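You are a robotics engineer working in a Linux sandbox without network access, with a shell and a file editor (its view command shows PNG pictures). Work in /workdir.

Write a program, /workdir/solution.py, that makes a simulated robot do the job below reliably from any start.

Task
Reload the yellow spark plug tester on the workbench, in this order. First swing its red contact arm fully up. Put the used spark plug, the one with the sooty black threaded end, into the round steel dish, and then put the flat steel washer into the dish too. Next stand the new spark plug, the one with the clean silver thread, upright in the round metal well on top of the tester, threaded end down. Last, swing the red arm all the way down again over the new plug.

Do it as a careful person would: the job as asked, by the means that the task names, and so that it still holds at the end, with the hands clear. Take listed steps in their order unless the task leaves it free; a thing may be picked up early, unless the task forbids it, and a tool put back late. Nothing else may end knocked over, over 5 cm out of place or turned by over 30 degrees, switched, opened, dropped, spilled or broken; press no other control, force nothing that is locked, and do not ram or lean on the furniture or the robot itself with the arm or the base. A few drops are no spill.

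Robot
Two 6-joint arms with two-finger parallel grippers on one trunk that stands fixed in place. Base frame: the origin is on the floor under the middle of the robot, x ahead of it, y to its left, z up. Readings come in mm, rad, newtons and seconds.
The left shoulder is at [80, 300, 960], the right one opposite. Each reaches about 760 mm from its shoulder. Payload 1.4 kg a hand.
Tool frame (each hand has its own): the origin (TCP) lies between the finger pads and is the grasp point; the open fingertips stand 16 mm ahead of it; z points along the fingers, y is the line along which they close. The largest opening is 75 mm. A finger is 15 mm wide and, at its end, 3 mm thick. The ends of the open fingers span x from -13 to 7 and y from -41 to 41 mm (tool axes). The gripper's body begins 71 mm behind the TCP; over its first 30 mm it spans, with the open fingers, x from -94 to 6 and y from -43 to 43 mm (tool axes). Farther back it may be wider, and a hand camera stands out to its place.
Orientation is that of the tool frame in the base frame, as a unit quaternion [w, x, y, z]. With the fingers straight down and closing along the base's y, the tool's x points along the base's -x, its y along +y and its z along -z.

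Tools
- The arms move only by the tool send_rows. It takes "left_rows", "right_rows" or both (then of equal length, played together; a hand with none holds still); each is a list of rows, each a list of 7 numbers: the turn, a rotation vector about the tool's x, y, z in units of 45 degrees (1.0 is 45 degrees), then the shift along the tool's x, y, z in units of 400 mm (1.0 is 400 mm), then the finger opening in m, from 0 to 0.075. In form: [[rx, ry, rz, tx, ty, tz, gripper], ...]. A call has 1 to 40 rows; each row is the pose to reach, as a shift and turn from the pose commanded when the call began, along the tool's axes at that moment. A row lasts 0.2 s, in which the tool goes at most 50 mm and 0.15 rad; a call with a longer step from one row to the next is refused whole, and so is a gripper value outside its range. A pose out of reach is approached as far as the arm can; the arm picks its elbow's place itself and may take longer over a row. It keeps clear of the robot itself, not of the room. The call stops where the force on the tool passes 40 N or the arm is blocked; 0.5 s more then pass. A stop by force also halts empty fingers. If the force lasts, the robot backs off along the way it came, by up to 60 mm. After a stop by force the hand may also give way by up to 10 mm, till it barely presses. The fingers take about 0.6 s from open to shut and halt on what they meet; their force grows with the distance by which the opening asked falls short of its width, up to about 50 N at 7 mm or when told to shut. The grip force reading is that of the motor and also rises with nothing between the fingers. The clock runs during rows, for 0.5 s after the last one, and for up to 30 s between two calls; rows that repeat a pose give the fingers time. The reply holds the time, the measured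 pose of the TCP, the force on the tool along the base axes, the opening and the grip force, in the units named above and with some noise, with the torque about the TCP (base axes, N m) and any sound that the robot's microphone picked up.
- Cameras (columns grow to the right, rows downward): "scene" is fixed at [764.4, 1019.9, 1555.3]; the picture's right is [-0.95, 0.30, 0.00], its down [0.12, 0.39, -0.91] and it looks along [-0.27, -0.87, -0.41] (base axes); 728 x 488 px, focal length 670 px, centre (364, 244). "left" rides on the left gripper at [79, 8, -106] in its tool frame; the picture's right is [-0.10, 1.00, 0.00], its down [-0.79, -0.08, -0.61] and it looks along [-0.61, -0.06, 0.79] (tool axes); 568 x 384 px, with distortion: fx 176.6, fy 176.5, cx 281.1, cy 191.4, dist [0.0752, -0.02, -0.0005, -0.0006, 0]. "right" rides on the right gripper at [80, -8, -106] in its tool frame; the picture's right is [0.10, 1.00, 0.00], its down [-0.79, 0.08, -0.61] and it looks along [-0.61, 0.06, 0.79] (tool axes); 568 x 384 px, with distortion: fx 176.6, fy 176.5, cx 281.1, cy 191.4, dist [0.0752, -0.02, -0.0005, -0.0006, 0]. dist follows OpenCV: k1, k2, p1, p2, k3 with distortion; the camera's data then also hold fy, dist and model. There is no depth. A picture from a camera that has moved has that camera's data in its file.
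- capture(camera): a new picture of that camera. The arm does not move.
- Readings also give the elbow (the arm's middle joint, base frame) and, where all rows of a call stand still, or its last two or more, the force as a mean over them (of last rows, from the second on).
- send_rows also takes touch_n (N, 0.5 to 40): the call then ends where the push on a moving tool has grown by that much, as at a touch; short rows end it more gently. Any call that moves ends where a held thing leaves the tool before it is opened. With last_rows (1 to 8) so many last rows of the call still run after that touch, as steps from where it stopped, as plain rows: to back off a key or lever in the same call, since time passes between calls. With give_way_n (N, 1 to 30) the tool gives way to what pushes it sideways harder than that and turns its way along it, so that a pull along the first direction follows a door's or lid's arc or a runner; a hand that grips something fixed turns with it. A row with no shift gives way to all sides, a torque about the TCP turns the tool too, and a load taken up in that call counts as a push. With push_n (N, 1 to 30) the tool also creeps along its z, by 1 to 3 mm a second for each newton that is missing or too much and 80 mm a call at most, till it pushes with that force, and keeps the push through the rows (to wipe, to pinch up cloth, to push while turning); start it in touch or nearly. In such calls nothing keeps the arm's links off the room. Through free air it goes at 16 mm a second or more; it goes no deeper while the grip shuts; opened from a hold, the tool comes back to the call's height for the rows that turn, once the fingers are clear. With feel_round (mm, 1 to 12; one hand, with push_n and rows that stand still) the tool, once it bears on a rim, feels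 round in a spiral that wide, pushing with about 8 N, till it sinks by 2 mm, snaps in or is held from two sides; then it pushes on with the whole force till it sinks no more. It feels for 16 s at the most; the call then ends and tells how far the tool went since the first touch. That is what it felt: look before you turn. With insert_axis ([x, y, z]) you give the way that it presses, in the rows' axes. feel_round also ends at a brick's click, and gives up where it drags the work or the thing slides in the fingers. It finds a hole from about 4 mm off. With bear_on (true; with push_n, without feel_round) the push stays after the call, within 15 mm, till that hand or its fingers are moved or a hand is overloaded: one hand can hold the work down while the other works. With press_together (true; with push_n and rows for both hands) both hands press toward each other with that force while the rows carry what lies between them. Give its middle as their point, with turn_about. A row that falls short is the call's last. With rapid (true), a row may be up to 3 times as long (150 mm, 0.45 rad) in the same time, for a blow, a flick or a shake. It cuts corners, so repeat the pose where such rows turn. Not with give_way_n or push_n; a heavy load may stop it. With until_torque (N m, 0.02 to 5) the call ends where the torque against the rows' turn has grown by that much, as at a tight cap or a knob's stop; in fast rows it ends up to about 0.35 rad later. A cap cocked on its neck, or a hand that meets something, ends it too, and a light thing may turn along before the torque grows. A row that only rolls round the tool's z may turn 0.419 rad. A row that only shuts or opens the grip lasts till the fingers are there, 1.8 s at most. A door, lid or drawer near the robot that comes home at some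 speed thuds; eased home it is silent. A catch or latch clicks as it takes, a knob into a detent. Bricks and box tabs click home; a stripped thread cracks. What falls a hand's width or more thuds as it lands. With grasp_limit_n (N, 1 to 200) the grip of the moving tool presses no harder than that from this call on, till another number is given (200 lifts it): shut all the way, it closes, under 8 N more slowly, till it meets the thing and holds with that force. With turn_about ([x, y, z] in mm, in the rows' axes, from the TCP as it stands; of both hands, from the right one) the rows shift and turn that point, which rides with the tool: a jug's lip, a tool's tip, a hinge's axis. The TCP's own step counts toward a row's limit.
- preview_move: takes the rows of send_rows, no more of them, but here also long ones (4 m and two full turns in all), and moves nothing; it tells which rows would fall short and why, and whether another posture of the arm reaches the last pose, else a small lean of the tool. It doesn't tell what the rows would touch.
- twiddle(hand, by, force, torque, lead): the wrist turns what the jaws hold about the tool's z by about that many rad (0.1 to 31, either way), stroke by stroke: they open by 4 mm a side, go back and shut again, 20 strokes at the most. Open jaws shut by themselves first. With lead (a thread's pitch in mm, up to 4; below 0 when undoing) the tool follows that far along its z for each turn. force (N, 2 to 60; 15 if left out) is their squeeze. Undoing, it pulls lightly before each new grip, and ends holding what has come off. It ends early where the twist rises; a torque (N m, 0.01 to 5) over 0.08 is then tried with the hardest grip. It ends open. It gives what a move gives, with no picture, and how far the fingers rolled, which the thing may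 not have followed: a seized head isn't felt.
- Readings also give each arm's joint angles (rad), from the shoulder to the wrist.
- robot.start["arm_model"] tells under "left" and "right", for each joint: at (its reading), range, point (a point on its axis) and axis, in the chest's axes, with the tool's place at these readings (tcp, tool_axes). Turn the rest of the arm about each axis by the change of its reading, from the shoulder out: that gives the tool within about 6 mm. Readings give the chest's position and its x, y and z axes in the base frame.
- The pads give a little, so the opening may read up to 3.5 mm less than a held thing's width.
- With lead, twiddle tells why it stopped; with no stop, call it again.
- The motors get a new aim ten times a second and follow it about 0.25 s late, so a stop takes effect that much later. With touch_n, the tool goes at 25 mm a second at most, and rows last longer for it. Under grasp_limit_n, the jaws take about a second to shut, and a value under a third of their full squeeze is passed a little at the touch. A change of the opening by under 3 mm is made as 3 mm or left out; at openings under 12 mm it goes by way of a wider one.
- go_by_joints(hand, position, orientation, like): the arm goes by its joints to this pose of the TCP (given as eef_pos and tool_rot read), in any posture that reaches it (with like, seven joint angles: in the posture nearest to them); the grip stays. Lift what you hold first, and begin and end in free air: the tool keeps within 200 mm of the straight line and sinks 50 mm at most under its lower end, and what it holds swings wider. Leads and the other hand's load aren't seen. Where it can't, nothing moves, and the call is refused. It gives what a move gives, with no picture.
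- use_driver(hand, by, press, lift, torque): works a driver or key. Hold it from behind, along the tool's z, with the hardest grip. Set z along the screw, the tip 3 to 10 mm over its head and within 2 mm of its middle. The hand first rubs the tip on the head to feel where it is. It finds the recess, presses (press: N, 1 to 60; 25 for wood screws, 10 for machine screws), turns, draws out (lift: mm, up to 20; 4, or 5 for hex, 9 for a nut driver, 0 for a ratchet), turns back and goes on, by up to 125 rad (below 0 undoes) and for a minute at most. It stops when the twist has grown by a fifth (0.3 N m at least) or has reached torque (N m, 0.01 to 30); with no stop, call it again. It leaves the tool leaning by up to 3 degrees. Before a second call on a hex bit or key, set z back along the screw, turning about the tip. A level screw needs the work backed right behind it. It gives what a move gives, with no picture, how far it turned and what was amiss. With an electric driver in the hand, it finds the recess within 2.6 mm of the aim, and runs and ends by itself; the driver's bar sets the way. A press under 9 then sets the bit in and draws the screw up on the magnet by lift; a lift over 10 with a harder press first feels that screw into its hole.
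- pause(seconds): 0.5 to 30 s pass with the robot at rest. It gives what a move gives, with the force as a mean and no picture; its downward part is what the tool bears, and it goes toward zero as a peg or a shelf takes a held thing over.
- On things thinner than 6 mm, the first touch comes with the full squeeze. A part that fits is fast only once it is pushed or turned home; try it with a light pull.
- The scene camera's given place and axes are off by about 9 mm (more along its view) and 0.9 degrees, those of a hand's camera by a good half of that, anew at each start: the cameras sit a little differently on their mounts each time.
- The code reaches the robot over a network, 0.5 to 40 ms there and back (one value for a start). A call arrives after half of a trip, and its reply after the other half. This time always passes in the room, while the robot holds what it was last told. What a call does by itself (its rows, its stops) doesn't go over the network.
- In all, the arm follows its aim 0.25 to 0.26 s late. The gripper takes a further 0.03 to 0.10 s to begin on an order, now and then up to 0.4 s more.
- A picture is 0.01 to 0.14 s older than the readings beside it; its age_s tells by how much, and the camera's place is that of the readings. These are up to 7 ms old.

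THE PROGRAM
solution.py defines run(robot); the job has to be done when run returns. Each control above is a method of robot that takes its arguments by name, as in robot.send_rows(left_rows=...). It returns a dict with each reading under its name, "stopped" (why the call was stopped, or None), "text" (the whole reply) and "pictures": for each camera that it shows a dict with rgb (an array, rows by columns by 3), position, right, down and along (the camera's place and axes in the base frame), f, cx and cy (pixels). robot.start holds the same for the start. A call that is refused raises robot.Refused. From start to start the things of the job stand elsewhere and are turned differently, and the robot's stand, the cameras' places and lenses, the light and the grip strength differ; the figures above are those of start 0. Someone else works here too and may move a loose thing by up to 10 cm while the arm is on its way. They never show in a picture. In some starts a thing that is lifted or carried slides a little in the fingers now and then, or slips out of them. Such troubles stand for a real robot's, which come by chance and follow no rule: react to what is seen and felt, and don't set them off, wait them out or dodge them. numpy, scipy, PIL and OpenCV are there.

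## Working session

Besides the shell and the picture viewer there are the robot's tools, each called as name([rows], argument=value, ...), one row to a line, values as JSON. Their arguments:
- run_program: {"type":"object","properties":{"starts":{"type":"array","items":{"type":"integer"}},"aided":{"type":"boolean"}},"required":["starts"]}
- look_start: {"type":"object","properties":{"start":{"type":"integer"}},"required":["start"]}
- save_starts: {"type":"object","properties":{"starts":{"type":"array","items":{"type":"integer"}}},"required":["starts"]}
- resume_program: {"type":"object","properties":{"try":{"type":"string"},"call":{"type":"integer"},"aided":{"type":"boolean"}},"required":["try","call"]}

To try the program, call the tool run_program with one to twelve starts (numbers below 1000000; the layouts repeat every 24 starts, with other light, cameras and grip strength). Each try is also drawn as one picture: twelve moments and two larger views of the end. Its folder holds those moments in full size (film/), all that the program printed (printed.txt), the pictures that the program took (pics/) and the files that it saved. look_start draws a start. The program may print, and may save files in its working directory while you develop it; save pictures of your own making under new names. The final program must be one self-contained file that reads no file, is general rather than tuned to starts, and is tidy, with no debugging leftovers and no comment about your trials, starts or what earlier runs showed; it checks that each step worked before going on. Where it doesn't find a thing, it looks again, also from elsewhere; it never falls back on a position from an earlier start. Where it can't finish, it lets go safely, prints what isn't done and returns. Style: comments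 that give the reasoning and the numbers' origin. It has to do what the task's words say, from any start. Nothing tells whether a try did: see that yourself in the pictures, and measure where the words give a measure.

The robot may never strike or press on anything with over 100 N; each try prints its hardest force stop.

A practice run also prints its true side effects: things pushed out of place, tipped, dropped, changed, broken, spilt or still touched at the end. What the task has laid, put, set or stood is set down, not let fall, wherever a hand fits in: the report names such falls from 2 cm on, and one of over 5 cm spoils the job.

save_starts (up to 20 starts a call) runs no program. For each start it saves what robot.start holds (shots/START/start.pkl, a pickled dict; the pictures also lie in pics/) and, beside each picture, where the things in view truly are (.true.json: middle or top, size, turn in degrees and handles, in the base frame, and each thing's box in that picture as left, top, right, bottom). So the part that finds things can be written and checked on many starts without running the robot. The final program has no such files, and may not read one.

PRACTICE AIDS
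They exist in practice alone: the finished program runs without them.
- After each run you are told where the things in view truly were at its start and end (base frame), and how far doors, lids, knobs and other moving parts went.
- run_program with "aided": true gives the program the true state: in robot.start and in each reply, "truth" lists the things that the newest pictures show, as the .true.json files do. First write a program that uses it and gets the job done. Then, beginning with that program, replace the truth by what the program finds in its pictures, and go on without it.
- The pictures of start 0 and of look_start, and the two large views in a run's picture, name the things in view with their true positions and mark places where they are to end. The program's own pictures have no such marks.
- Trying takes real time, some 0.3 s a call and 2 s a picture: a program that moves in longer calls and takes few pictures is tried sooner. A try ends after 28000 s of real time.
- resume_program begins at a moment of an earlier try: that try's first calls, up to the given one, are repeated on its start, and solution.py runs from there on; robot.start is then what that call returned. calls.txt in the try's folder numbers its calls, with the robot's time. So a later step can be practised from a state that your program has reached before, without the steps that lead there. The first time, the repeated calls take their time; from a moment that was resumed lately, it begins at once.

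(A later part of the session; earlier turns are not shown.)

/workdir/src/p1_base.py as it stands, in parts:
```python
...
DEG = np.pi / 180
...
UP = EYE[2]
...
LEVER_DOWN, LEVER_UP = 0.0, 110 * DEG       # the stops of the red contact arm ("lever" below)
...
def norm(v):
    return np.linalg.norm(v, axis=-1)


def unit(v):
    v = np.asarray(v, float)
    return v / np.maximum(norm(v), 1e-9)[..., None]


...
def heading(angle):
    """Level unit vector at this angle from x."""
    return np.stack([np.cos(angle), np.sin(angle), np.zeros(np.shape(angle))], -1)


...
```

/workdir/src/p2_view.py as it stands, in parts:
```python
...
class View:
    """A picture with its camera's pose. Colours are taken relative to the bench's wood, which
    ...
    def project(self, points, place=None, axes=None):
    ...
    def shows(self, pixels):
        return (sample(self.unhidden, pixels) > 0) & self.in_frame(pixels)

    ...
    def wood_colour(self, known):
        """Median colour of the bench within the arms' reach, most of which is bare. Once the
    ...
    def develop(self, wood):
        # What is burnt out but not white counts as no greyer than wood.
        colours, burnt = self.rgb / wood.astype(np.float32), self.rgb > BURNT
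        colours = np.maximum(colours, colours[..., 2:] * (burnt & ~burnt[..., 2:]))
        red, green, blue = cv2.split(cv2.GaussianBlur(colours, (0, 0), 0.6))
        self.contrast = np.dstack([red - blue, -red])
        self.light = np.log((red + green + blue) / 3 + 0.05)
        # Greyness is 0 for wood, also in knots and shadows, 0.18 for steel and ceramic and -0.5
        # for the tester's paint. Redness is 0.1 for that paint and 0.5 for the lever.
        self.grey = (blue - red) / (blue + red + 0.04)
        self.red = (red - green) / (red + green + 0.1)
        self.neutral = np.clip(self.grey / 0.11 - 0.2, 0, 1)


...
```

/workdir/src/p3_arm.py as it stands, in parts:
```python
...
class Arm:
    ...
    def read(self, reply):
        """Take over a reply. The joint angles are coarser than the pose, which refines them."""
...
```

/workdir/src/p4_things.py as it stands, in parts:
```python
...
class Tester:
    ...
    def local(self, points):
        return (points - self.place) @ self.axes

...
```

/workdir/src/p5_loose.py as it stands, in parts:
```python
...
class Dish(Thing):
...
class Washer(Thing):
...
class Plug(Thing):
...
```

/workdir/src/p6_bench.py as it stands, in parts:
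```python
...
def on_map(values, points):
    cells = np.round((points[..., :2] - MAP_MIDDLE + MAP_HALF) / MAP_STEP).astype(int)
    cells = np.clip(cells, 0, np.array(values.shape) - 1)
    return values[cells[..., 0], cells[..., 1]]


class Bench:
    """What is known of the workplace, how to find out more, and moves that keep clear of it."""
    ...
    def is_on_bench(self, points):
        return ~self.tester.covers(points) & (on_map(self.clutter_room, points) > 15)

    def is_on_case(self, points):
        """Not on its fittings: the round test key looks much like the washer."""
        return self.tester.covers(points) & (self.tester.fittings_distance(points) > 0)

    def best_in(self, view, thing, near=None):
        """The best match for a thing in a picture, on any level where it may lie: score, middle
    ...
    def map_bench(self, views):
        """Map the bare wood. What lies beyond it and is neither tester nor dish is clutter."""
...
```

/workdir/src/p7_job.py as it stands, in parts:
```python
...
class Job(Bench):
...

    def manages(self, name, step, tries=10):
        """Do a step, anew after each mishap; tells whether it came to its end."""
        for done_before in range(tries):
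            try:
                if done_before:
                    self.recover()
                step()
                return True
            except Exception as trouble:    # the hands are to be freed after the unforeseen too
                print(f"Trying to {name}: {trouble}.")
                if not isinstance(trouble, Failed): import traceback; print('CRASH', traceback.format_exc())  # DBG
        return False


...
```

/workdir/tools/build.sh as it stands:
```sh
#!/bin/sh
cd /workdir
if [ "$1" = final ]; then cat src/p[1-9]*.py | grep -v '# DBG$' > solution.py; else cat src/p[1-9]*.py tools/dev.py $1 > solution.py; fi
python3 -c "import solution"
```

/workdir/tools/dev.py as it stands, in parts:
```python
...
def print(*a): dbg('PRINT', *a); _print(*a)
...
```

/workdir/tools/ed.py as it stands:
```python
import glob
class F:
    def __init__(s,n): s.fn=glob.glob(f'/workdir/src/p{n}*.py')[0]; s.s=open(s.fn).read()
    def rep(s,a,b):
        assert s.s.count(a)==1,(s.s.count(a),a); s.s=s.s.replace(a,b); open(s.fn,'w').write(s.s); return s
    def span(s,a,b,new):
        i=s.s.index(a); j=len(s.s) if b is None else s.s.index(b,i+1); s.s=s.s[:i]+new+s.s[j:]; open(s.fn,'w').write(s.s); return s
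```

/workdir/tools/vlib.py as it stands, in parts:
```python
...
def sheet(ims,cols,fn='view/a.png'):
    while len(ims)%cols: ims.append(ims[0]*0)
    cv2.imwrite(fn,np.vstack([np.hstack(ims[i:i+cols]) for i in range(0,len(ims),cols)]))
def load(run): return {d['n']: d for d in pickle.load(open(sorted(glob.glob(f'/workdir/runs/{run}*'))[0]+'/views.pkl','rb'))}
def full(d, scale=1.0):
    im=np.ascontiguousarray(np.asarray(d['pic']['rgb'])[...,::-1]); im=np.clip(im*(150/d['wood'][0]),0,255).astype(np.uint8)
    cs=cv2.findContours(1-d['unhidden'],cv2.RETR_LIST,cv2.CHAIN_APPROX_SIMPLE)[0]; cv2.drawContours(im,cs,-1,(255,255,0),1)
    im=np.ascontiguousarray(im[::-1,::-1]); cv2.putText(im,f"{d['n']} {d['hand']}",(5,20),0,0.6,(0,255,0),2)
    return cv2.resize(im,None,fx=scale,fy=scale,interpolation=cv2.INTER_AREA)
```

View /workdir/view/a.png

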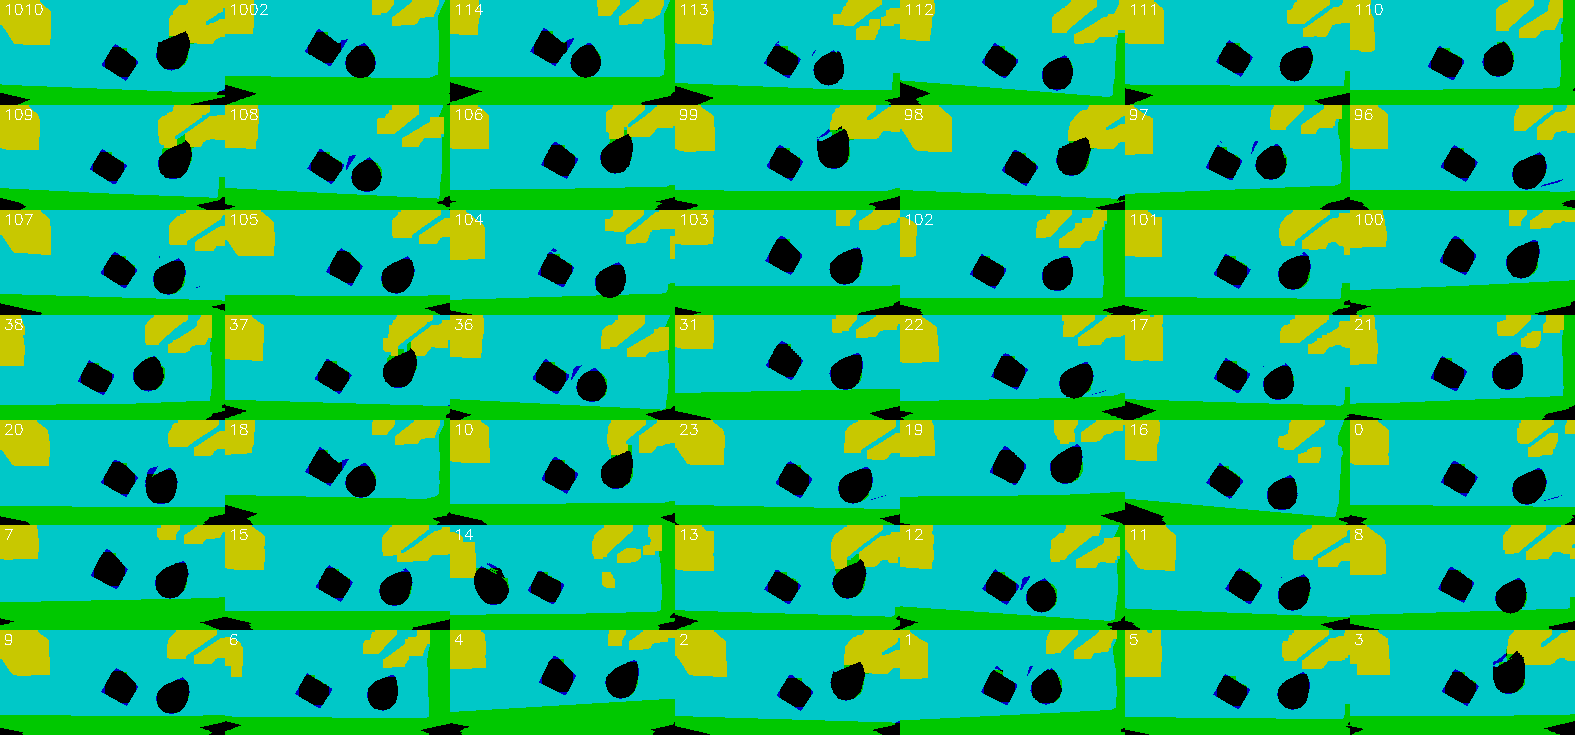

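```bash
cd /workdir && cat > tools/rescore.py <<'E'
exec(open('/workdir/tools/vlib.py').read())
V=load(sys.argv[1]); hand=sys.argv[2]; gain=float(sys.argv[3]) if len(sys.argv)>3 else 1
wood=None; ims=[]
for n,d in V.items():
    if d['hand']!=hand: continue
    pic=dict(d['pic']); pic['rgb']=np.clip(np.asarray(pic['rgb'],float)*gain,0,255)
    v=View(pic,d['place'],d['axes']); v.unhidden=d['unhidden'].copy()
    wood=v.wood_colour(wood); v.develop(wood)
    b=Bench.__new__(Bench); b.tester=Tester(*d['tester']); b.tester.lever=d['lever']
    b.dish,b.washer,b.used_plug,b.new_plug=Dish('dish'),Washer('washer'),Plug('used plug',True),Plug('new plug',False)
    b.used_plug.twin,b.new_plug.twin=b.new_plug,b.used_plug; b.things=b.dish,b.new_plug,b.used_plug,b.washer
    b.bare_room=b.clutter_room=np.full((1,1),np.inf)
    for t in b.things: t.place,t.axis,t.known=d['things'][t.name]
    out=[]
    for t in b.things:
        p=d['mine'][t.name]
        if p is None or d['arms'][hand][2]==t.name or not v.shows(v.project(p)) and t is not b.dish: continue
        s,q,_=b.best_in(v,t,p)
        if q is not None or norm(p-v.place)<220: out.append(f"{t.name[:4]} {s:.2f}"+(f" ({norm((q-p)[:2]):.0f})" if q is not None else ''))
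    if n<215: print(n,np.round(wood).astype(int),f"{np.log(wood[0]/wood[2]):.2f}",*out)
    if n in (34,36,58,70,85,139):
        ims.append(np.dstack([(v.neutral*255).astype(np.uint8)]*3)[::-1,::-1])
if ims: sheet([cv2.resize(i,None,fx=.7,fy=.7,interpolation=cv2.INTER_AREA) for i in ims],3)
E
python3 tools/rescore.py 031_start1010 right
```

```text
13 [281 254 198] 0.35 dish 0.54 (2) wash 0.91 (1)
15 [349 296 224] 0.45 dish 0.62 (2) new  0.57 (10) wash 1.09 (1)
17 [323 274 207] 0.45 wash 1.16 (1)
19 [358 303 229] 0.45 dish 0.69 (1) wash 1.19 (0)
32 [370 313 237] 0.45 used 0.78 (3)
34 [360 305 231] 0.45 used 0.00
36 [368 311 236] 0.45 dish 0.60 (2) used 1.12 (1)
42 [380 321 243] 0.45 new  0.54 (12) used 1.00 (1)
44 [367 310 235] 0.45 dish 0.38 (7) used 1.12 (1)
50 [359 304 230] 0.45 used 0.68 (4)
52 [267 226 171] 0.45 dish 0.66 (4) used 0.00 wash 0.72 (1)
58 [381 322 244] 0.45 new  0.77 (3) used 0.97 (0)
64 [350 296 224] 0.45 new  0.69 (4) used 0.00
70 [338 286 216] 0.45 dish 0.70 (1) wash 1.19 (1)
83 [326 276 209] 0.45 dish 0.71 (1)
85 [270 228 173] 0.45 dish 0.62 (5) used 1.06 (3)
87 [345 292 221] 0.45 dish 0.55 (5) used 0.85 (18) wash 0.35 (5)
89 [333 276 205] 0.48 dish 0.75 (3)
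91 [285 236 176] 0.48 dish 0.71 (0) used 0.00
97 [317 263 196] 0.48 dish 0.62 (2) used 1.14 (1)
103 [369 306 228] 0.48 new  0.59 (8)
105 [304 252 188] 0.48 dish 0.65 (2)
111 [322 266 199] 0.48 dish 0.70 (1) used 0.89 (14)
117 [314 260 194] 0.48 dish 0.63 (1)
119 [280 231 172] 0.48 dish 0.62 (4)
121 [320 265 197] 0.48 dish 0.32 (1) used 1.28 (1) wash 1.20 (0)
123 [301 249 185] 0.48 dish 0.40 (1) used 0.00
125 [338 279 208] 0.48 dish 0.73 (1) used 1.25 (1) wash 0.93 (1)
127 [338 279 208] 0.48 dish 0.57 (2) used 1.15 (2)
133 [244 201 148] 0.50 dish 0.00 used 0.00
139 [316 260 192] 0.50 dish 0.54 (1)
150 [322 265 195] 0.50 dish 0.59 (1) used 1.08 (2)
152 [311 256 189] 0.50 dish 0.53 (6) used 1.21 (4)
154 [311 256 189] 0.50 dish 0.61 (1)
156 [287 238 178] 0.48 dish 0.53 (4) used 0.99 (2)
158 [257 215 161] 0.47 dish 0.66 (1) used 0.00
160 [289 243 181] 0.47 dish 0.35 (2) used 0.00 wash 1.21 (1)
162 [312 261 195] 0.47 dish 0.48 (2) used 0.00
164 [317 266 198] 0.47 dish 0.74 (1) used 1.09 (0) wash 1.05 (1)
166 [285 239 178] 0.47 dish 0.52 (1) used 1.11 (2)
172 [289 237 172] 0.52 used 0.00
178 [328 269 196] 0.52 dish 0.47 (1)
187 [345 282 206] 0.52 dish 0.57 (1) used 1.45 (1)
189 [356 292 213] 0.51 dish 0.16 (30) wash 1.13 (1)
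195 [349 286 209] 0.51 wash 0.19 (14)
201 [349 286 209] 0.51 dish 0.64 (1) used 1.15 (1)
210 [349 286 209] 0.51 dish 0.57 (4) used 1.08 (1) wash 0.45 (3)
```

View /workdir/view/a.png

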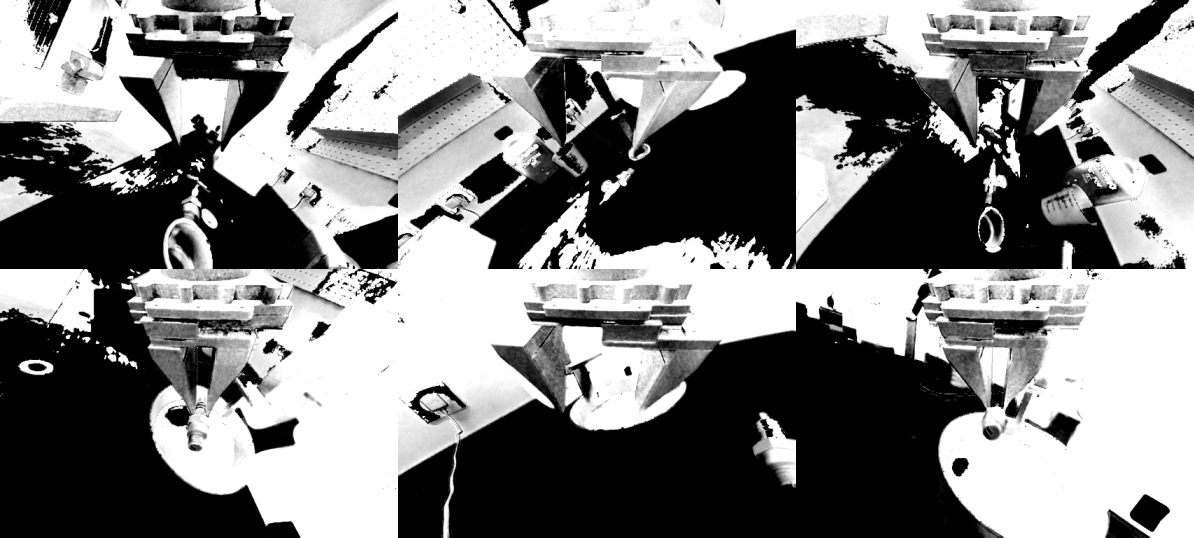

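```bash
cd /workdir && python3 - <<'E'
exec(open('/workdir/tools/ed.py').read())
F(2).rep('''        # What is burnt out but not white counts as no greyer than wood.
        colours, burnt = self.rgb / wood.astype(np.float32), self.rgb > BURNT
        colours = np.maximum(colours, colours[..., 2:] * (burnt & ~burnt[..., 2:]))
''','''        # A burnt-out colour counts as no greyer than wood, unless its blue is too light for that.
        colours = self.rgb / wood.astype(np.float32)
        burnt = (self.rgb > BURNT) & (self.rgb[..., 2:] < min(BURNT, 1.4 * wood[2]))
        colours = np.maximum(colours, colours[..., 2:] * burnt)
''')
F(7).rep('tries=10','tries=20')
E
python3 tools/rescore.py 031_start1010 right | head -16; sh tools/build.sh
```

```text
13 [281 254 198] 0.35 dish 0.54 (2) wash 0.93 (0)
15 [349 296 224] 0.45 dish 0.62 (2) new  0.75 (2) used 0.91 (2) wash 1.09 (1)
17 [323 274 207] 0.45 wash 1.16 (1)
19 [358 303 229] 0.45 dish 0.69 (1) wash 1.19 (0)
32 [370 313 237] 0.45 used 0.82 (9)
34 [360 305 231] 0.45 used 0.00
36 [368 311 236] 0.45 dish 0.60 (2) used 1.12 (1)
42 [380 321 243] 0.45 new  0.54 (7) used 1.00 (1)
44 [367 310 235] 0.45 dish 0.38 (7) used 1.13 (1)
50 [359 304 230] 0.45 used 0.68 (4)
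52 [267 226 171] 0.45 dish 0.66 (4) used 1.08 (0) wash 0.72 (1)
58 [381 322 244] 0.45 new  0.78 (3) used 0.97 (1)
64 [350 296 224] 0.45 new  0.73 (3) used 0.00
70 [338 286 216] 0.45 dish 0.70 (1) wash 1.20 (2)
83 [326 276 209] 0.45 dish 0.71 (1)
85 [270 228 173] 0.45 dish 0.62 (5) used 1.08 (3)
```

run_program(starts=[1002,1010,100,103,19], aided=true)

```text
start 1002: the program ran to its end; ended at 326 s after 139 calls; force stops 0; side effects: none; picture: runs/032_start1002/film.png
truly, at the start (base frame, mm): tester contact arm middle [621.0, 35.0, 1035.0], turned to -4.0 degrees (shut 0.0, open 110.0); sooty spark plug middle [621.0, 90.0, 970.0], turned -180.0 degrees; parts dish middle [562.0, -118.0, 921.0], turned 7.0 degrees; washer middle [514.0, 1.0, 901.0], turned 94.0 degrees; new spark plug middle [646.0, 250.0, 910.0], turned 90.0 degrees; tester well top [621.0, 35.0, 959.0], turned 150.0 degrees; cleaner start key middle [684.0, 445.0, 944.0], slid to -0.0 (shut 0.0, open 2.0); test key middle [648.0, 100.0, 960.0], slid to -0.0 (shut 0.0, open 2.0); spark plug tester middle [630.0, 70.0, 968.0], turned -120.0 degrees; bench grinder switch middle [735.0, -310.0, 928.0], turned to -7.0 degrees (shut -7.0, open 7.0); right workbench drawer middle [697.0, 21.0, 778.0], slid to 0.0 (shut 0.0, open 415.0); ultrasonic cleaner middle [773.0, 500.0, 975.0], turned -90.0 degrees; bench grinder wheels middle [810.0, -310.0, 1025.0], turned to 0.0 degrees (shut 0.0, open 180.0)
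truly, at the end (base frame, mm): tester contact arm middle [621.0, 35.0, 1036.0], turned to -2.2 degrees (shut 0.0, open 110.0); sooty spark plug middle [621.0, 35.0, 993.0], turned 120.0 degrees; parts dish middle [562.0, -118.0, 921.0], turned 8.0 degrees; washer middle [546.0, -140.0, 915.0], turned 101.0 degrees; new spark plug middle [553.0, -101.0, 924.0], turned 92.0 degrees; tester well top [621.0, 35.0, 959.0], turned 150.0 degrees; cleaner start key middle [684.0, 445.0, 944.0], slid to -0.0 (shut 0.0, open 2.0); test key middle [647.0, 100.0, 960.0], slid to -0.0 (shut 0.0, open 2.0); spark plug tester middle [630.0, 70.0, 968.0], turned -120.0 degrees; bench grinder switch middle [735.0, -310.0, 928.0], turned to -7.0 degrees (shut -7.0, open 7.0)
truly, parts that move: tester contact arm turns from 0 (shut) to 110 (open) degrees: -4 at the start, -4 to 110 on the way, -2.2 at the end; cleaner start key slides from 0 (shut) to 2 (open) mm: -0 at the start, -0 to -0 on the way, -0 at the end; test key slides from 0 (shut) to 2 (open) mm: -0 at the start, -0 to -0 on the way, -0 at the end; bench grinder switch turns from -7 (shut) to 7 (open) degrees: -7 at the start, -7 to -7 on the way, -7 at the end; right workbench drawer slides from 0 (shut) to 415 (open) mm: 0 at the start, 0 to 0 on the way, 0 at the end; bench grinder wheels turns from 0 (shut) to 180 (open) degrees: 0 at the start, 0 to 0 on the way, 0 at the end; cleaner lid turns from 0 (shut) to 105 (open) degrees: -0 at the start, -0 to -0 on the way, -0 at the end
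Trying to stand the new plug in the well: the new plug isn't where it was.
The tester is reloaded.

start 1010: the program ran to its end; ended at 428 s after 152 calls; force stops 0; side effects: none; picture: runs/032_start1010/film.png
truly, at the start (base frame, mm): tester contact arm middle [571.0, -65.0, 1035.0], turned to -4.0 degrees (shut 0.0, open 110.0); sooty spark plug middle [571.0, -10.0, 970.0], turned -180.0 degrees; parts dish middle [633.0, -286.0, 921.0], turned -70.0 degrees; washer middle [463.0, -187.0, 901.0], turned 94.0 degrees; new spark plug middle [596.0, 150.0, 910.0], turned 90.0 degrees; tester well top [571.0, -65.0, 959.0], turned 150.0 degrees; spark plug tester middle [580.0, -30.0, 968.0], turned -120.0 degrees; ultrasonic cleaner middle [723.0, 400.0, 975.0], turned -90.0 degrees; sanding block middle [540.0, 620.0, 915.0], turned -100.0 degrees; right workbench drawer middle [647.0, -79.0, 778.0], slid to 0.0 (shut 0.0, open 415.0); test key middle [598.0, 0.0, 960.0], slid to -0.0 (shut 0.0, open 2.0); cleaner lid middle [719.0, 400.0, 1054.0], turned to -0.0 degrees (shut 0.0, open 105.0); bench grinder wheels middle [760.0, -410.0, 1025.0], turned to 0.0 degrees (shut 0.0, open 180.0)
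truly, at the end (base frame, mm): tester contact arm middle [616.0, -91.0, 1067.0], turned to 110.0 degrees (shut 0.0, open 110.0); sooty spark plug middle [613.0, -300.0, 924.0], turned -177.0 degrees; parts dish middle [633.0, -286.0, 921.0], turned -70.0 degrees; washer middle [463.0, -187.0, 901.0], turned 94.0 degrees; new spark plug middle [564.0, 88.0, 910.0], turned 89.0 degrees; tester well top [571.0, -65.0, 959.0], turned 150.0 degrees; cleaner start key middle [634.0, 345.0, 944.0], slid to -0.0 (shut 0.0, open 2.0); spark plug tester middle [580.0, -30.0, 968.0], turned -120.0 degrees; cleaner lid middle [719.0, 400.0, 1054.0], turned to -0.0 degrees (shut 0.0, open 105.0); bench grinder wheels middle [760.0, -410.0, 1025.0], turned to 0.0 degrees (shut 0.0, open 180.0); ultrasonic cleaner middle [723.0, 400.0, 975.0], turned -90.0 degrees; test key middle [598.0, 0.0, 960.0], slid to -0.0 (shut 0.0, open 2.0)
truly, parts that move: tester contact arm turns from 0 (shut) to 110 (open) degrees: -4 at the start, -4 to 110 on the way, 110 at the end; right workbench drawer slides from 0 (shut) to 415 (open) mm: 0 at the start, 0 to 0 on the way, 0 at the end; test key slides from 0 (shut) to 2 (open) mm: -0 at the start, -0 to -0 on the way, -0 at the end; cleaner lid turns from 0 (shut) to 105 (open) degrees: -0 at the start, -0 to -0 on the way, -0 at the end; bench grinder wheels turns from 0 (shut) to 180 (open) degrees: 0 at the start, 0 to 0 on the way, 0 at the end; cleaner start key slides from 0 (shut) to 2 (open) mm: -0 at the start, -0 to -0 on the way, -0 at the end; bench grinder switch turns from -7 (shut) to 7 (open) degrees: -7 at the start, -7 to -7 on the way, -7 at the end
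ution.py", line 1486, in work_poses
    frames, costs = ways_round(thing, axes)
                    ~~~~~~~~~~^^^^^^^^^^^^^
  File "solution.py", line 1467, in ways_round
    if abs(axes[0, 2]) < 0.5:
           ~~~~^^^^^^
IndexError: index 0 is out of bounds for axis 0 with size 0

Trying to put the washer into the dish: index 0 is out of bounds for axis 0 with size 0.
CRASH Traceback (most recent call last):
  File "solution.py", line 2027, in manages
    step()
    ~~~~^^
  File "solution.py", line 2040, in <lambda>
    ("put the washer into the dish", lambda: job.put_in_dish(job.washer)),
                                             ~~~~~~~~~~~~~~~^^^^^^^^^^^^
  File "solution.py", line 1800, in put_in_dish
    arm = self.fetch(thing, self.places_in_dish)
  File "solution.py", line 1764, in fetch
    plan = self.plan(thing, places(thing))
  File "solution.py", line 1576, in plan
    last.append(cost + (self.work_poses(arm, thing, grip, *ends)[0] + end_costs).min())
                        ~~~~~~~~~~~~~~~^^^^^^^^^^^^^^^^^^^^^^^^^
  File "solution.py", line 1486, in work_poses
    frames, costs = ways_round(thing, axes)
                    ~~~~~~~~~~^^^^^^^^^^^^^
  File "solution.py", line 1467, in ways_round
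    if abs(axes[0, 2]) < 0.5:
           ~~~~^^^^^^
IndexError: index 0 is out of bounds for axis 0 with size 0

Trying to put the washer into the dish: index 0 is out of bounds for axis 0 with size 0.
CRASH Traceback (most recent call last):
  File "solution.py", line 2027, in manages
    step()
    ~~~~^^
  File "solution.py", line 2040, in <lambda>
    ("put the washer into the dish", lambda: job.put_in_dish(job.washer)),
                                             ~~~~~~~~~~~~~~~^^^^^^^^^^^^
  File "solution.py", line 1800, in put_in_dish
    arm = self.fetch(thing, self.places_in_dish)
  File "solution.py", line 1764, in fetch
    plan = self.plan(thing, places(thing))
  File "solution.py", line 1576, in plan
    last.append(cost + (self.work_poses(arm, thing, grip, *ends)[0] + end_costs).min())
                        ~~~~~~~~~~~~~~~^^^^^^^^^^^^^^^^^^^^^^^^^
  File "solution.py", line 1486, in work_poses
    frames, costs = ways_round(thing, axes)
                    ~~~~~~~~~~^^^^^^^^^^^^^
  File "solution.py", line 1467, in ways_round
    if abs(axes[0, 2]) < 0.5:
           ~~~~^^^^^^
IndexError: index 0 is out of bounds for axis 0 with size 0

Not done: put the washer into the dish, stand the new plug in the well, swing the red arm down.

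start 100: the program ran to its end; ended at 353 s after 160 calls; force stops 0; side effects: none; picture: runs/032_start100/film.png
truly, at the start (base frame, mm): tester contact arm middle [621.0, -15.0, 1035.0], turned to -4.0 degrees (shut 0.0, open 110.0); sooty spark plug middle [621.0, 40.0, 970.0], turned -180.0 degrees; parts dish middle [590.0, -297.0, 921.0], turned 163.0 degrees; washer middle [524.0, -187.0, 901.0], turned -95.0 degrees; new spark plug middle [646.0, 200.0, 910.0], turned 90.0 degrees; tester well top [621.0, -15.0, 959.0], turned 150.0 degrees; cleaner start key middle [684.0, 395.0, 944.0], slid to -0.0 (shut 0.0, open 2.0); bench grinder switch middle [735.0, -360.0, 928.0], turned to -7.0 degrees (shut -7.0, open 7.0); test key middle [648.0, 50.0, 960.0], slid to -0.0 (shut 0.0, open 2.0); spark plug tester middle [630.0, 20.0, 968.0], turned -120.0 degrees; ultrasonic cleaner middle [773.0, 450.0, 975.0], turned -90.0 degrees; sanding block middle [590.0, 670.0, 915.0], turned -100.0 degrees; right workbench drawer middle [697.0, -29.0, 778.0], slid to 0.0 (shut 0.0, open 415.0); cleaner lid middle [769.0, 450.0, 1054.0], turned to -0.0 degrees (shut 0.0, open 105.0); bench grinder wheels middle [810.0, -360.0, 1025.0], turned to 0.0 degrees (shut 0.0, open 180.0)
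truly, at the end (base frame, mm): tester contact arm middle [621.0, -15.0, 1036.0], turned to -2.1 degrees (shut 0.0, open 110.0); sooty spark plug middle [575.0, -321.0, 924.0], turned 101.0 degrees; parts dish middle [590.0, -297.0, 921.0], turned 163.0 degrees; new spark plug middle [621.0, -15.0, 994.0], turned 74.0 degrees; tester well top [621.0, -15.0, 959.0], turned 150.0 degrees; cleaner start key middle [684.0, 395.0, 944.0], slid to -0.0 (shut 0.0, open 2.0); test key middle [647.0, 50.0, 960.0], slid to -0.0 (shut 0.0, open 2.0)
truly, parts that move: tester contact arm turns from 0 (shut) to 110 (open) degrees: -4 at the start, -4 to 110 on the way, -2.1 at the end; cleaner start key slides from 0 (shut) to 2 (open) mm: -0 at the start, -0 to -0 on the way, -0 at the end; bench grinder switch turns from -7 (shut) to 7 (open) degrees: -7 at the start, -7 to -7 on the way, -7 at the end; test key slides from 0 (shut) to 2 (open) mm: -0 at the start, -0 to -0 on the way, -0 at the end; right workbench drawer slides from 0 (shut) to 415 (open) mm: 0 at the start, 0 to 0 on the way, 0 at the end; cleaner lid turns from 0 (shut) to 105 (open) degrees: -0 at the start, -0 to -0 on the way, -0 at the end; bench grinder wheels turns from 0 (shut) to 180 (open) degrees: 0 at the start, 0 to 0 on the way, 0 at the end
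The tester is reloaded.

start 103: the program ran to its end; ended at 355 s after 160 calls; force stops 0; side effects: none; picture: runs/032_start103/film.png
truly, at the start (base frame, mm): tester contact arm middle [621.0, -15.0, 1035.0], turned to -4.0 degrees (shut 0.0, open 110.0); sooty spark plug middle [621.0, 40.0, 970.0], turned -180.0 degrees; parts dish middle [569.0, -285.0, 921.0], turned -106.0 degrees; washer middle [526.0, -108.0, 901.0], turned -147.0 degrees; new spark plug middle [646.0, 200.0, 910.0], turned 90.0 degrees; tester well top [621.0, -15.0, 959.0], turned 150.0 degrees; cleaner start key middle [684.0, 395.0, 944.0], slid to -0.0 (shut 0.0, open 2.0); bench grinder switch middle [735.0, -360.0, 928.0], turned to -7.0 degrees (shut -7.0, open 7.0); test key middle [648.0, 50.0, 960.0], slid to -0.0 (shut 0.0, open 2.0); spark plug tester middle [630.0, 20.0, 968.0], turned -120.0 degrees; ultrasonic cleaner middle [773.0, 450.0, 975.0], turned -90.0 degrees; sanding block middle [590.0, 670.0, 915.0], turned -100.0 degrees; right workbench drawer middle [697.0, -29.0, 778.0], slid to 0.0 (shut 0.0, open 415.0); cleaner lid middle [769.0, 450.0, 1054.0], turned to -0.0 degrees (shut 0.0, open 105.0); bench grinder wheels middle [810.0, -360.0, 1025.0], turned to 0.0 degrees (shut 0.0, open 180.0)
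truly, at the end (base frame, mm): tester contact arm middle [620.0, -15.0, 1036.0], turned to -1.9 degrees (shut 0.0, open 110.0); sooty spark plug middle [551.0, -308.0, 924.0], turned 93.0 degrees; parts dish middle [569.0, -285.0, 921.0], turned -106.0 degrees; washer middle [543.0, -261.0, 915.0], turned -174.0 degrees; new spark plug middle [621.0, -16.0, 994.0], turned 103.0 degrees; tester well top [621.0, -15.0, 959.0], turned 150.0 degrees; cleaner start key middle [684.0, 395.0, 944.0], slid to -0.0 (shut 0.0, open 2.0)
truly, parts that move: tester contact arm turns from 0 (shut) to 110 (open) degrees: -4 at the start, -4 to 110 on the way, -1.9 at the end; cleaner start key slides from 0 (shut) to 2 (open) mm: -0 at the start, -0 to -0 on the way, -0 at the end; bench grinder switch turns from -7 (shut) to 7 (open) degrees: -7 at the start, -7 to -7 on the way, -7 at the end; test key slides from 0 (shut) to 2 (open) mm: -0 at the start, -0 to -0 on the way, -0 at the end; right workbench drawer slides from 0 (shut) to 415 (open) mm: 0 at the start, 0 to 0 on the way, 0 at the end; cleaner lid turns from 0 (shut) to 105 (open) degrees: -0 at the start, -0 to -0 on the way, -0 at the end; bench grinder wheels turns from 0 (shut) to 180 (open) degrees: 0 at the start, 0 to 0 on the way, 0 at the end
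The tester is reloaded.

start 19: the program ran to its end; ended at 387 s after 165 calls; force stops 0; side effects: none; picture: runs/032_start19/film.png
truly, at the start (base frame, mm): tester contact arm middle [621.0, -15.0, 1035.0], turned to -4.0 degrees (shut 0.0, open 110.0); sooty spark plug middle [621.0, 40.0, 970.0], turned -180.0 degrees; parts dish middle [618.0, -267.0, 921.0], turned -142.0 degrees; washer middle [597.0, -111.0, 901.0], turned 7.0 degrees; new spark plug middle [646.0, 200.0, 910.0], turned 90.0 degrees; tester well top [621.0, -15.0, 959.0], turned 150.0 degrees; cleaner start key middle [684.0, 395.0, 944.0], slid to -0.0 (shut 0.0, open 2.0); bench grinder switch middle [735.0, -360.0, 928.0], turned to -7.0 degrees (shut -7.0, open 7.0); test key middle [648.0, 50.0, 960.0], slid to -0.0 (shut 0.0, open 2.0); spark plug tester middle [630.0, 20.0, 968.0], turned -120.0 degrees; ultrasonic cleaner middle [773.0, 450.0, 975.0], turned -90.0 degrees; right workbench drawer middle [697.0, -29.0, 778.0], slid to 0.0 (shut 0.0, open 415.0); sanding block middle [590.0, 670.0, 915.0], turned -100.0 degrees; cleaner lid middle [769.0, 450.0, 1054.0], turned to -0.0 degrees (shut 0.0, open 105.0); bench grinder wheels middle [810.0, -360.0, 1025.0], turned to 0.0 degrees (shut 0.0, open 180.0)
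truly, at the end (base frame, mm): tester contact arm middle [622.0, -16.0, 1036.0], turned to -2.1 degrees (shut 0.0, open 110.0); sooty spark plug middle [609.0, -252.0, 924.0], turned 30.0 degrees; parts dish middle [618.0, -267.0, 921.0], turned -142.0 degrees; washer middle [591.0, -275.0, 915.0], turned -1.0 degrees; new spark plug middle [623.0, -16.0, 994.0], turned 73.0 degrees; tester well top [623.0, -16.0, 959.0], turned 151.0 degrees; cleaner start key middle [684.0, 395.0, 944.0], slid to -0.0 (shut 0.0, open 2.0); test key middle [648.0, 50.0, 960.0], slid to -0.0 (shut 0.0, open 2.0); sanding block middle [590.0, 670.0, 915.0], turned -100.0 degrees
truly, parts that move: tester contact arm turns from 0 (shut) to 110 (open) degrees: -4 at the start, -4 to 110 on the way, -2.1 at the end; cleaner start key slides from 0 (shut) to 2 (open) mm: -0 at the start, -0 to -0 on the way, -0 at the end; bench grinder switch turns from -7 (shut) to 7 (open) degrees: -7 at the start, -7 to -7 on the way, -7 at the end; test key slides from 0 (shut) to 2 (open) mm: -0 at the start, -0 to -0 on the way, -0 at the end; right workbench drawer slides from 0 (shut) to 415 (open) mm: 0 at the start, 0 to 0 on the way, 0 at the end; cleaner lid turns from 0 (shut) to 105 (open) degrees: -0 at the start, -0 to -0 on the way, -0 at the end; bench grinder wheels turns from 0 (shut) to 180 (open) degrees: 0 at the start, 0 to 0 on the way, 0 at the end
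Trying to put the used plug into the dish: the used plug isn't where it was.
Trying to put the used plug into the dish: the used plug isn't where it was.
Trying to put the used plug into the dish: the used plug isn't where it was.
The tester is reloaded.
```

```bash
cd /workdir && grep -E "^\[20\]" runs/032_start1002/dbg.txt | grep -E "plug\?|spot" | awk '$3>0.84 || /spot/' | cut -c1-150; echo; grep -E "PRINT|take|spot|pose|plan|let go" runs/032_start1010/dbg.txt | grep -v CRASH | cut -c1-150 | head -48; echo; grep -E "PRINT|take|spot|still|plug\?" runs/032_start19/dbg.txt | grep -vE "^\[20\]" | cut -c1-150 | head -36
```

```text
[20]   spot dish 0.70 [ 570. -115.4 941. ] off [ 2.4  1.4 20. ] (tilt 0)
[20]   plug? 0.92 [654.8 250.1 910.5] 180.00 shown [0.8 0.4 1. 1. 1. 1. ] ceramic 0.33 soot 0.40
[20]   plug? 1.00 [469.3 348.5 910.5] 97.85 shown [0.9 0.9 0.9 0.4 0.1 0. ] ceramic -0.36 soot -0.36
[20]   plug? 0.96 [469.4 182.1 910.5] 90.31 shown [0.9 0.9 1. 1. 1. 1. ] ceramic -0.50 soot -0.01
[20]   plug? 1.02 [469.5 172.6 910.5] 448.59 shown [0. 0.7 1. 1. 1. 1. ] ceramic -0.48 soot -0.01
[20]   plug? 1.02 [631.8 88.9 970.5] 271.82 shown [0.9 0.9 0.6 0.4 0.8 0.2] ceramic 0.15 soot 0.46
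[20]   plug? 1.03 [632.8 93.7 970.5] 262.15 shown [0.8 0.9 0.7 0.2 0.6 0.6] ceramic 0.14 soot 0.45
[20]   plug? 0.87 [471.7 92.6 910.5] 266.23 shown [0.9 0.9 1. 1. 1. 1. ] ceramic -0.44 soot 0.04
[20]   plug? 1.21 [631.2 89.5 970.5] 271.19 shown [0.9 0.9 0.9 0. 0. 0. ] ceramic 0.13 soot 0.13
[20]   plug? 1.25 [653.5 251.4 910.5] 178.28 shown [0.8 0.6 0.9 0.6 0.5 0.4] ceramic 0.29 soot 0.31
[20]   plug? 0.92 [648.2 252. 910.5] 6.88 shown [0.9 0.6 0.6 0.5 0.5 0.6] ceramic -0.10 soot -0.03
[20]   plug? 1.15 [629.4 88.7 970.5] 271.41 shown [0.9 0.9 1. 1. 0.2 0. ] ceramic 0.15 soot 0.15
[20]   plug? 1.16 [629. 89.4 970.5] 269.88 shown [0.9 0.9 1. 1. 0.2 0. ] ceramic 0.15 soot 0.15
[20]   plug? 0.95 [654.7 250.8 910.5] 179.14 shown [0.8 0.5 1. 1. 1. 1. ] ceramic 0.25 soot 0.44
[20]   plug? 0.98 [476. 420.3 910.5] 98.07 shown [0.9 0.9 0.8 0.4 0.1 0. ] ceramic -0.51 soot -0.51
[20]   plug? 1.13 [630.4 89.5 970.5] 268.18 shown [0.9 0.9 1. 1. 0.8 0. ] ceramic 0.12 soot 0.14
[20]   plug? 1.13 [629.7 90.7 970.5] 267.95 shown [0.9 0.9 1. 1. 0.8 0. ] ceramic 0.11 soot 0.16
[20]   plug? 0.90 [ 464.8 -339.9 910.5] 261.72 shown [0.9 0.9 1. 0.7 0.5 0.1] ceramic -0.51 soot -0.13
[20]   plug? 0.97 [ 466.9 -129.1 910.5] 270.31 shown [0.7 0.8 1. 1. 1. 1. ] ceramic -0.50 soot -0.01
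[20]   plug? 1.02 [ 467. -169.6 910.5] 89.04 shown [0.8 0.9 1. 1. 1. 1. ] ceramic -0.54 soot -0.11
[20]   plug? 0.89 [ 748.3 -355. 910.5] 93.75 shown [0.9 0.8 0.4 0. 0. 0. ] ceramic -0.95 soot -0.95
[20]   spot new plug 1.02 [469.5 172.6 910.5] off [-185.4  -77.9    0.5] (tilt 90)
[20]   plug? 1.08 [470.1 210.1 910.5] 274.84 shown [0.9 0.9 0.7 0. 0. 0. ] ceramic -0.50 soot -0.50
[20]   plug? 0.92 [654.8 250.1 910.5] 180.00 shown [0.8 0.4 1. 1. 1. 1. ] ceramic 0.33 soot 0.40
[20]   plug? 1.00 [469.3 348.5 910.5] 97.85 shown [0.9 0.9 0.9 0.4 0.1 0. ] ceramic -0.36 soot -0.36
[20]   plug? 0.89 [469. 110.5 910.5] 265.59 shown [0.1 0.8 1. 1. 1. 0.9] ceramic -0.53 soot -0.09
[20]   plug? 1.02 [631.8 88.9 970.5] 271.82 shown [0.9 0.9 0.6 0.4 0.8 0.2] ceramic 0.15 soot 0.46
[20]   plug? 1.03 [632.8 93.7 970.5] 262.15 shown [0.8 0.9 0.7 0.2 0.6 0.6] ceramic 0.14 soot 0.45
[20]   plug? 0.90 [473.1 112.4 910.5] 263.01 shown [0.6 0.9 1. 1. 1. 1. ] ceramic -0.46 soot -0.13
[20]   plug? 1.21 [631.2 89.5 970.5] 271.19 shown [0.9 0.9 0.9 0. 0. 0. ] ceramic 0.13 soot 0.13
[20]   plug? 1.25 [653.5 251.4 910.5] 178.28 shown [0.8 0.6 0.9 0.6 0.5 0.4] ceramic 0.29 soot 0.31
[20]   plug? 0.92 [648.2 252. 910.5] 6.88 shown [0.9 0.6 0.6 0.5 0.5 0.6] ceramic -0.10 soot -0.03
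[20]   plug? 1.15 [629.4 88.7 970.5] 271.41 shown [0.9 0.9 1. 1. 0.2 0. ] ceramic 0.15 soot 0.15
[20]   plug? 1.16 [629. 89.4 970.5] 269.88 shown [0.9 0.9 1. 1. 0.2 0. ] ceramic 0.15 soot 0.15
[20]   plug? 0.95 [654.7 250.8 910.5] 179.14 shown [0.8 0.5 1. 1. 1. 1. ] ceramic 0.25 soot 0.44
[20]   plug? 0.86 [474. 203.2 910.5] 262.58 shown [0.9 0.9 0.5 0. 0. 0. ] ceramic -0.62 soot -0.62
[20]   plug? 0.98 [476. 420.3 910.5] 98.07 shown [0.9 0.9 0.8 0.4 0.1 0. ] ceramic -0.51 soot -0.51
[20]   plug? 0.86 [472.2 145.4 910.5] 96.35 shown [0.9 0.8 0.7 0.2 0. 0. ] ceramic -0.49 soot -0.49
[20]   plug? 1.13 [630.4 89.5 970.5] 268.18 shown [0.9 0.9 1. 1. 0.8 0. ] ceramic 0.12 soot 0.14
[20]   plug? 1.13 [629.7 90.7 970.5] 267.95 shown [0.9 0.9 1. 1. 0.8 0. ] ceramic 0.11 soot 0.16
[20]   plug? 0.90 [ 464.8 -339.9 910.5] 261.72 shown [0.9 0.9 1. 0.7 0.5 0.1] ceramic -0.51 soot -0.13
[20]   plug? 0.97 [ 466.9 -129.1 910.5] 270.31 shown [0.7 0.8 1. 1. 1. 1. ] ceramic -0.50 soot -0.01
[20]   plug? 0.89 [ 748.3 -355. 910.5] 93.75 shown [0.9 0.8 0.4 0. 0. 0. ] ceramic -0.95 soot -0.95
[20]   spot used plug 1.25 [653.5 251.4 910.5] off [ 25.  160.7 -59.5] (tilt 90)
[20]   spot washer 1.00 [519.7 3.5 901.4] off [-1.   0.9  0.4] (tilt 0)

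[20]   spot dish 0.68 [ 606.8 -296.9 941. ] off [ 0.9 -1.7 20. ] (tilt 0)
[20]   spot new plug 1.03 [588.2 141.5 910.5] off [-1.2 -0.5  0.5] (tilt 90)
[20]   spot used plug 1.06 [558.2 -18.3 970.5] off [ 1.3 -1.6  0.5] (tilt 90)
[20]   spot washer 1.17 [ 440.2 -188.9 901.4] off [-0.5 -0.5  0.4] (tilt 0)
[32] plan used plug first 2.94 last 1.21 direct 5.11 relayed 11.88
[32] take used plug right grip 35.00 1.00
[32] pose right cost 1.44 [553.4 -13.4 979.4] z [ 4.4 5.5 -7.1] lean -30.00 room 0.16
[34]   spot used plug 0.90 [557.4 -16.7 970.5] off [ 0.6 -0.   0.5] (tilt 90)
[40]   spot used plug 0.00 None off 
[40]   spot used plug 0.00 None off 
[43] STOPPED stopped in row 8 (right hand): the held thing left the tool; the commanded pose is now the measured one
[43] PRINT Trying to put the used plug into the dish: the used plug slipped out of the fingers.
[46]   spot used plug 1.23 [562.1 -1. 970.5] off [0.5 0.9 0.5] (tilt 90)
[46] plan used plug first 5.18 last 1.21 direct 7.54 relayed 14.22
[46] take used plug right grip 35.00 1.00
[46] pose right cost 3.92 [553.2 0.5 978.6] z [ 3.9 7.2 -5.8] lean -45.00 room 0.23
[48]   spot used plug 0.72 [565.1 2.8 970.5] off [3.5 4.7 0.5] (tilt 90)
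[48]   spot used plug 0.96 [662.5 95.5 910.5] off [100.9  97.3 -59.5] (tilt 90)
[48] PRINT Trying to put the used plug into the dish: the used plug isn't where it was.
[48] plan used plug first 4.97 last 1.21 direct inf relayed 14.91
[49] take used plug left grip 0.00 1.00
[49] pose left cost 4.89 [656.5 100.2 918.5] z [ 6.1 -0.2 -7.9] lean -37.50 room 0.12
[51]   spot used plug 0.00 None off 
[51]   spot used plug 0.00 None off 
[51] PRINT Trying to put the used plug into the dish: the used plug isn't where it was.
[53]   spot used plug 0.00 None off 
[55]   spot used plug 0.00 None off 
[58]   spot used plug 0.00 None off 
[60]   spot used plug 0.70 [552.6 82.4 910.5] off [ -9.   84.3 -59.5] (tilt 90)
[62]   spot used plug 0.51 [ 621.8 -275.9 924.5] off [  60.2 -274.1  -45.5] (tilt 90)
[65]   spot used plug 1.01 [423.8 197.1 910.5] off [-137.7  199.   -59.5] (tilt 90)
[65] plan used plug first 0.17 last 1.21 direct 23.10 relayed 9.96
[65] take used plug left grip 0.00 1.00
[65] pose left cost 0.09 [423.6 192.5 917.4] z [ 1.3 0.2 -9.9] lean 7.50 room 0.28
[67]   spot used plug 0.00 None off 
[67]   spot used plug 0.00 None off 
[67] PRINT Trying to put the used plug into the dish: the used plug isn't where it was.
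[69]   spot used plug 0.72 [552.4 80. 910.5] off [ -9.2  81.9 -59.5] (tilt 90)
[71]   spot used plug 0.00 None off 
[73]   spot used plug 0.00 None off 
[76]   spot used plug 1.08 [562.2 -1.1 970.5] off [0.7 0.8 0.5] (tilt 90)
[76] plan used plug first 5.77 last 1.21 direct 12.27 relayed 15.56
[76] take used plug right grip 0.00 1.00
[76] pose right cost 5.74 [555. 1.3 978.5] z [ 5.8 1.8 -7.9] lean -37.50 room 0.10
[78]   spot used plug 0.89 [564.2 -1.1 970.5] off [2.7 0.8 0.5] (tilt 90)
[84]   spot used plug 0.00 None off 
[84]   spot used plug 0.89 [534.7 129. 910.5] off [-26.9 130.9 -59.5] (tilt 90)
[84] PRINT Trying to put the used plug into the dish: the fingers didn't come down beside the used plug.

[32] take used plug right grip 40.00 1.00
[34]   plug? 0.93 [632.5 45.1 970.5] 282.15 shown [0.7 0.7 1. 1. 1. 0.4] ceramic -0.11 soot 0.80
[34]   spot used plug 0.93 [632.5 45.1 970.5] off [2.1 2.2 0.5] (tilt 90)
[34] PRINT Trying to put the used plug into the dish: the used plug isn't where it was.
[34] take used plug right grip 35.00 1.00
[36]   plug? 0.91 [628.8 40.7 970.5] 269.47 shown [0. 0.1 0.9 1. 0.9 0.1] ceramic 0.07 soot 1.04
[36]   plug? 0.72 [637.6 44.9 970.5] 159.57 shown [0.9 0.9 1. 1. 0.9 0.9] ceramic -0.59 soot -0.29
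[36]   spot used plug 0.91 [628.8 40.7 970.5] off [-1.5 -2.2  0.5] (tilt 90)
[36] PRINT Trying to put the used plug into the dish: the used plug isn't where it was.
[36] take used plug right grip 25.00 1.00
[38]   plug? 0.94 [632.7 44. 970.5] 278.28 shown [0.8 0.7 1. 1. 1. 0.5] ceramic 0.05 soot 0.98
[38]   spot used plug 0.94 [632.7 44. 970.5] off [2.4 1.1 0.5] (tilt 90)
[38] PRINT Trying to put the used plug into the dish: the used plug isn't where it was.
[38] take used plug right grip -10.00 -1.00
[40]   plug? 1.19 [631.1 41.9 970.5] 274.84 shown [0.9 0.9 1. 1. 1. 0.4] ceramic 0.01 soot 0.85
[40]   plug? 1.20 [631. 42.1 970.5] 273.32 shown [0.9 0.9 1. 1. 1. 0.4] ceramic 0.02 soot 0.92
[40]   spot used plug 1.20 [631. 42.1 970.5] off [ 0.6 -0.7  0.5] (tilt 90)
[46]   plug? 0.96 [629.7 41.5 970.5] 271.82 shown [0.9 0.9 1. 0.8 0.8 0. ] ceramic -0.51 soot -0.11
[46]   spot used plug 0.96 [629.7 41.5 970.5] off [-0.6 -1.3  0.5] (tilt 90)
[53]   spot dish 0.75 [ 641.4 -267. 941. ] off [ 1.  -3.8 20. ] (tilt 0)
[63]   spot dish 0.75 [ 641.5 -266.3 941. ] off [ 1.2 -3.1 20. ] (tilt 0)
[63]   spot used plug 1.23 [ 630.5 -251.3 924.5] off [-0.1 -2.7  0.5] (tilt 90)
[63] take washer right grip 35.00 1.00
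[65]   spot washer 1.12 [ 611.9 -109.1 901.4] off [-0.2 -0.7  0.4] (tilt 0)
[71]   spot washer 0.98 [ 612.5 -109.2 901.4] off [ 0.4 -0.9  0.4] (tilt 0)
[77]   spot dish 0.66 [ 640.1 -264.7 941. ] off [-0.2 -1.5 20. ] (tilt 0)
[86]   spot dish 0.70 [ 639.3 -265.5 941. ] off [-1.  -2.3 20. ] (tilt 0)
[86]   spot washer 0.71 [ 614.3 -273.5 915.4] off [ 0.6 -1.1  0.4] (tilt 0)
[87] take new plug left grip 45.00 1.00
[89]   plug? 0.70 [654.5 203. 910.5] 179.79 shown [0.6 0.3 0.9 1. 1. 1. ] ceramic -0.41 soot 0.05
[89]   spot new plug 0.70 [654.5 203. 910.5] off [ 8.1 -1.6  0.5] (tilt 90)
[89]   plug? 0.78 [645.5 204.8 910.5] 179.57 shown [0.7 0.3 1. 1. 1. 1. ] ceramic -0.39 soot 0.14
[89]   spot new plug 0.78 [645.5 204.8 910.5] off [-0.9  0.1  0.5] (tilt 90)
[89]   still 0.76 [-0.6 0. 0. ]
[95]   spot new plug 0.00 None off 
[95]   spot new plug 0.00 None off 
```

```bash
cd /workdir && cat > tools/plugstat.py <<'E'
exec(open('/workdir/tools/vlib.py').read())
import multiprocessing as mp
cv2.setNumThreads(1)
REC=[]
def dbg(*a):
    if a[0]=='  plug?': REC.append(a)
def one(f):
    W=pickle.load(open(f,'rb')); wood={'left':None,'right':None}; rows=[]; vs=[]
    if len(W)<9: return rows
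    for d in W:
        v=View(d['pic'],d['place'],d['axes']); v.unhidden=d['unhidden'].copy()
        wood[d['hand']]=w=v.wood_colour(wood[d['hand']]); v.develop(w); vs.append(v)
    b=Bench.__new__(Bench); b.tester=Tester(*W[7]['tester']); b.tester.lever=LEVER_DOWN
    b.dish,b.washer,b.used_plug,b.new_plug=Dish('dish'),Washer('washer'),Plug('used plug',True),Plug('new plug',False)
    b.used_plug.twin,b.new_plug.twin=b.new_plug,b.used_plug; b.things=b.dish,b.new_plug,b.used_plug,b.washer
    b.dish.place=W[7]['mine']['dish']+20*UP; b.dish.known=True
    b.map_bench(vs[:8])
    for i,(d,v) in enumerate(zip(W,vs)):
        if d['tester'] is None or any(a[2] for a in d['arms'].values()): continue
        b.tester=Tester(*d['tester']); b.tester.lever=d['lever']
        if d['mine']['dish'] is not None: b.dish.place=d['mine']['dish']+20*UP
        del REC[:]
        b.dish.best_inside=lambda *a:(0,None,None)
        b.best_in(v,b.new_plug)
        for a in REC:
            p=a[2]; who='false'
            for k in ('used plug','new plug'):
                if d['mine'][k] is not None and norm(d['mine'][k]-p)<25: who=k[:3]+('' if norm(d['mine'][k]-p)<7 else '~')
            ok=b.is_on_case(p) if p[2]>950 else b.is_on_bench(p)
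            if ok: rows.append(dict(run=f.split('/')[1],n=d['n'],i=i,who=who,score=a[1],p=p,yaw=a[3],shown=a[5],cer=a[7],soot=a[9],dist=norm(p-v.place),cos=unit(v.place-p)@heading(a[3]*DEG),bare=on_map(b.bare_room,p),edge=-(b.tester.local(p)@[np.cos(-120*DEG)*-1,np.sin(-120*DEG),0])+130))
    return rows
if __name__=='__main__':
    fs=[f for f in sorted(glob.glob('runs/*/views.pkl')) if int(f.split('/')[1][:3])>=23]
    with mp.Pool(2) as P: R=sum(P.map(one,fs,1),[])
    pickle.dump(R,open('view/plugstat.pkl','wb')); print(len(fs),len(R))
E
time OMP_NUM_THREADS=1 OPENBLAS_NUM_THREADS=1 python3 tools/plugstat.py
```

```text
42 2455
real	6m21.638s
user	11m17.107s
sys	1m8.866s
```

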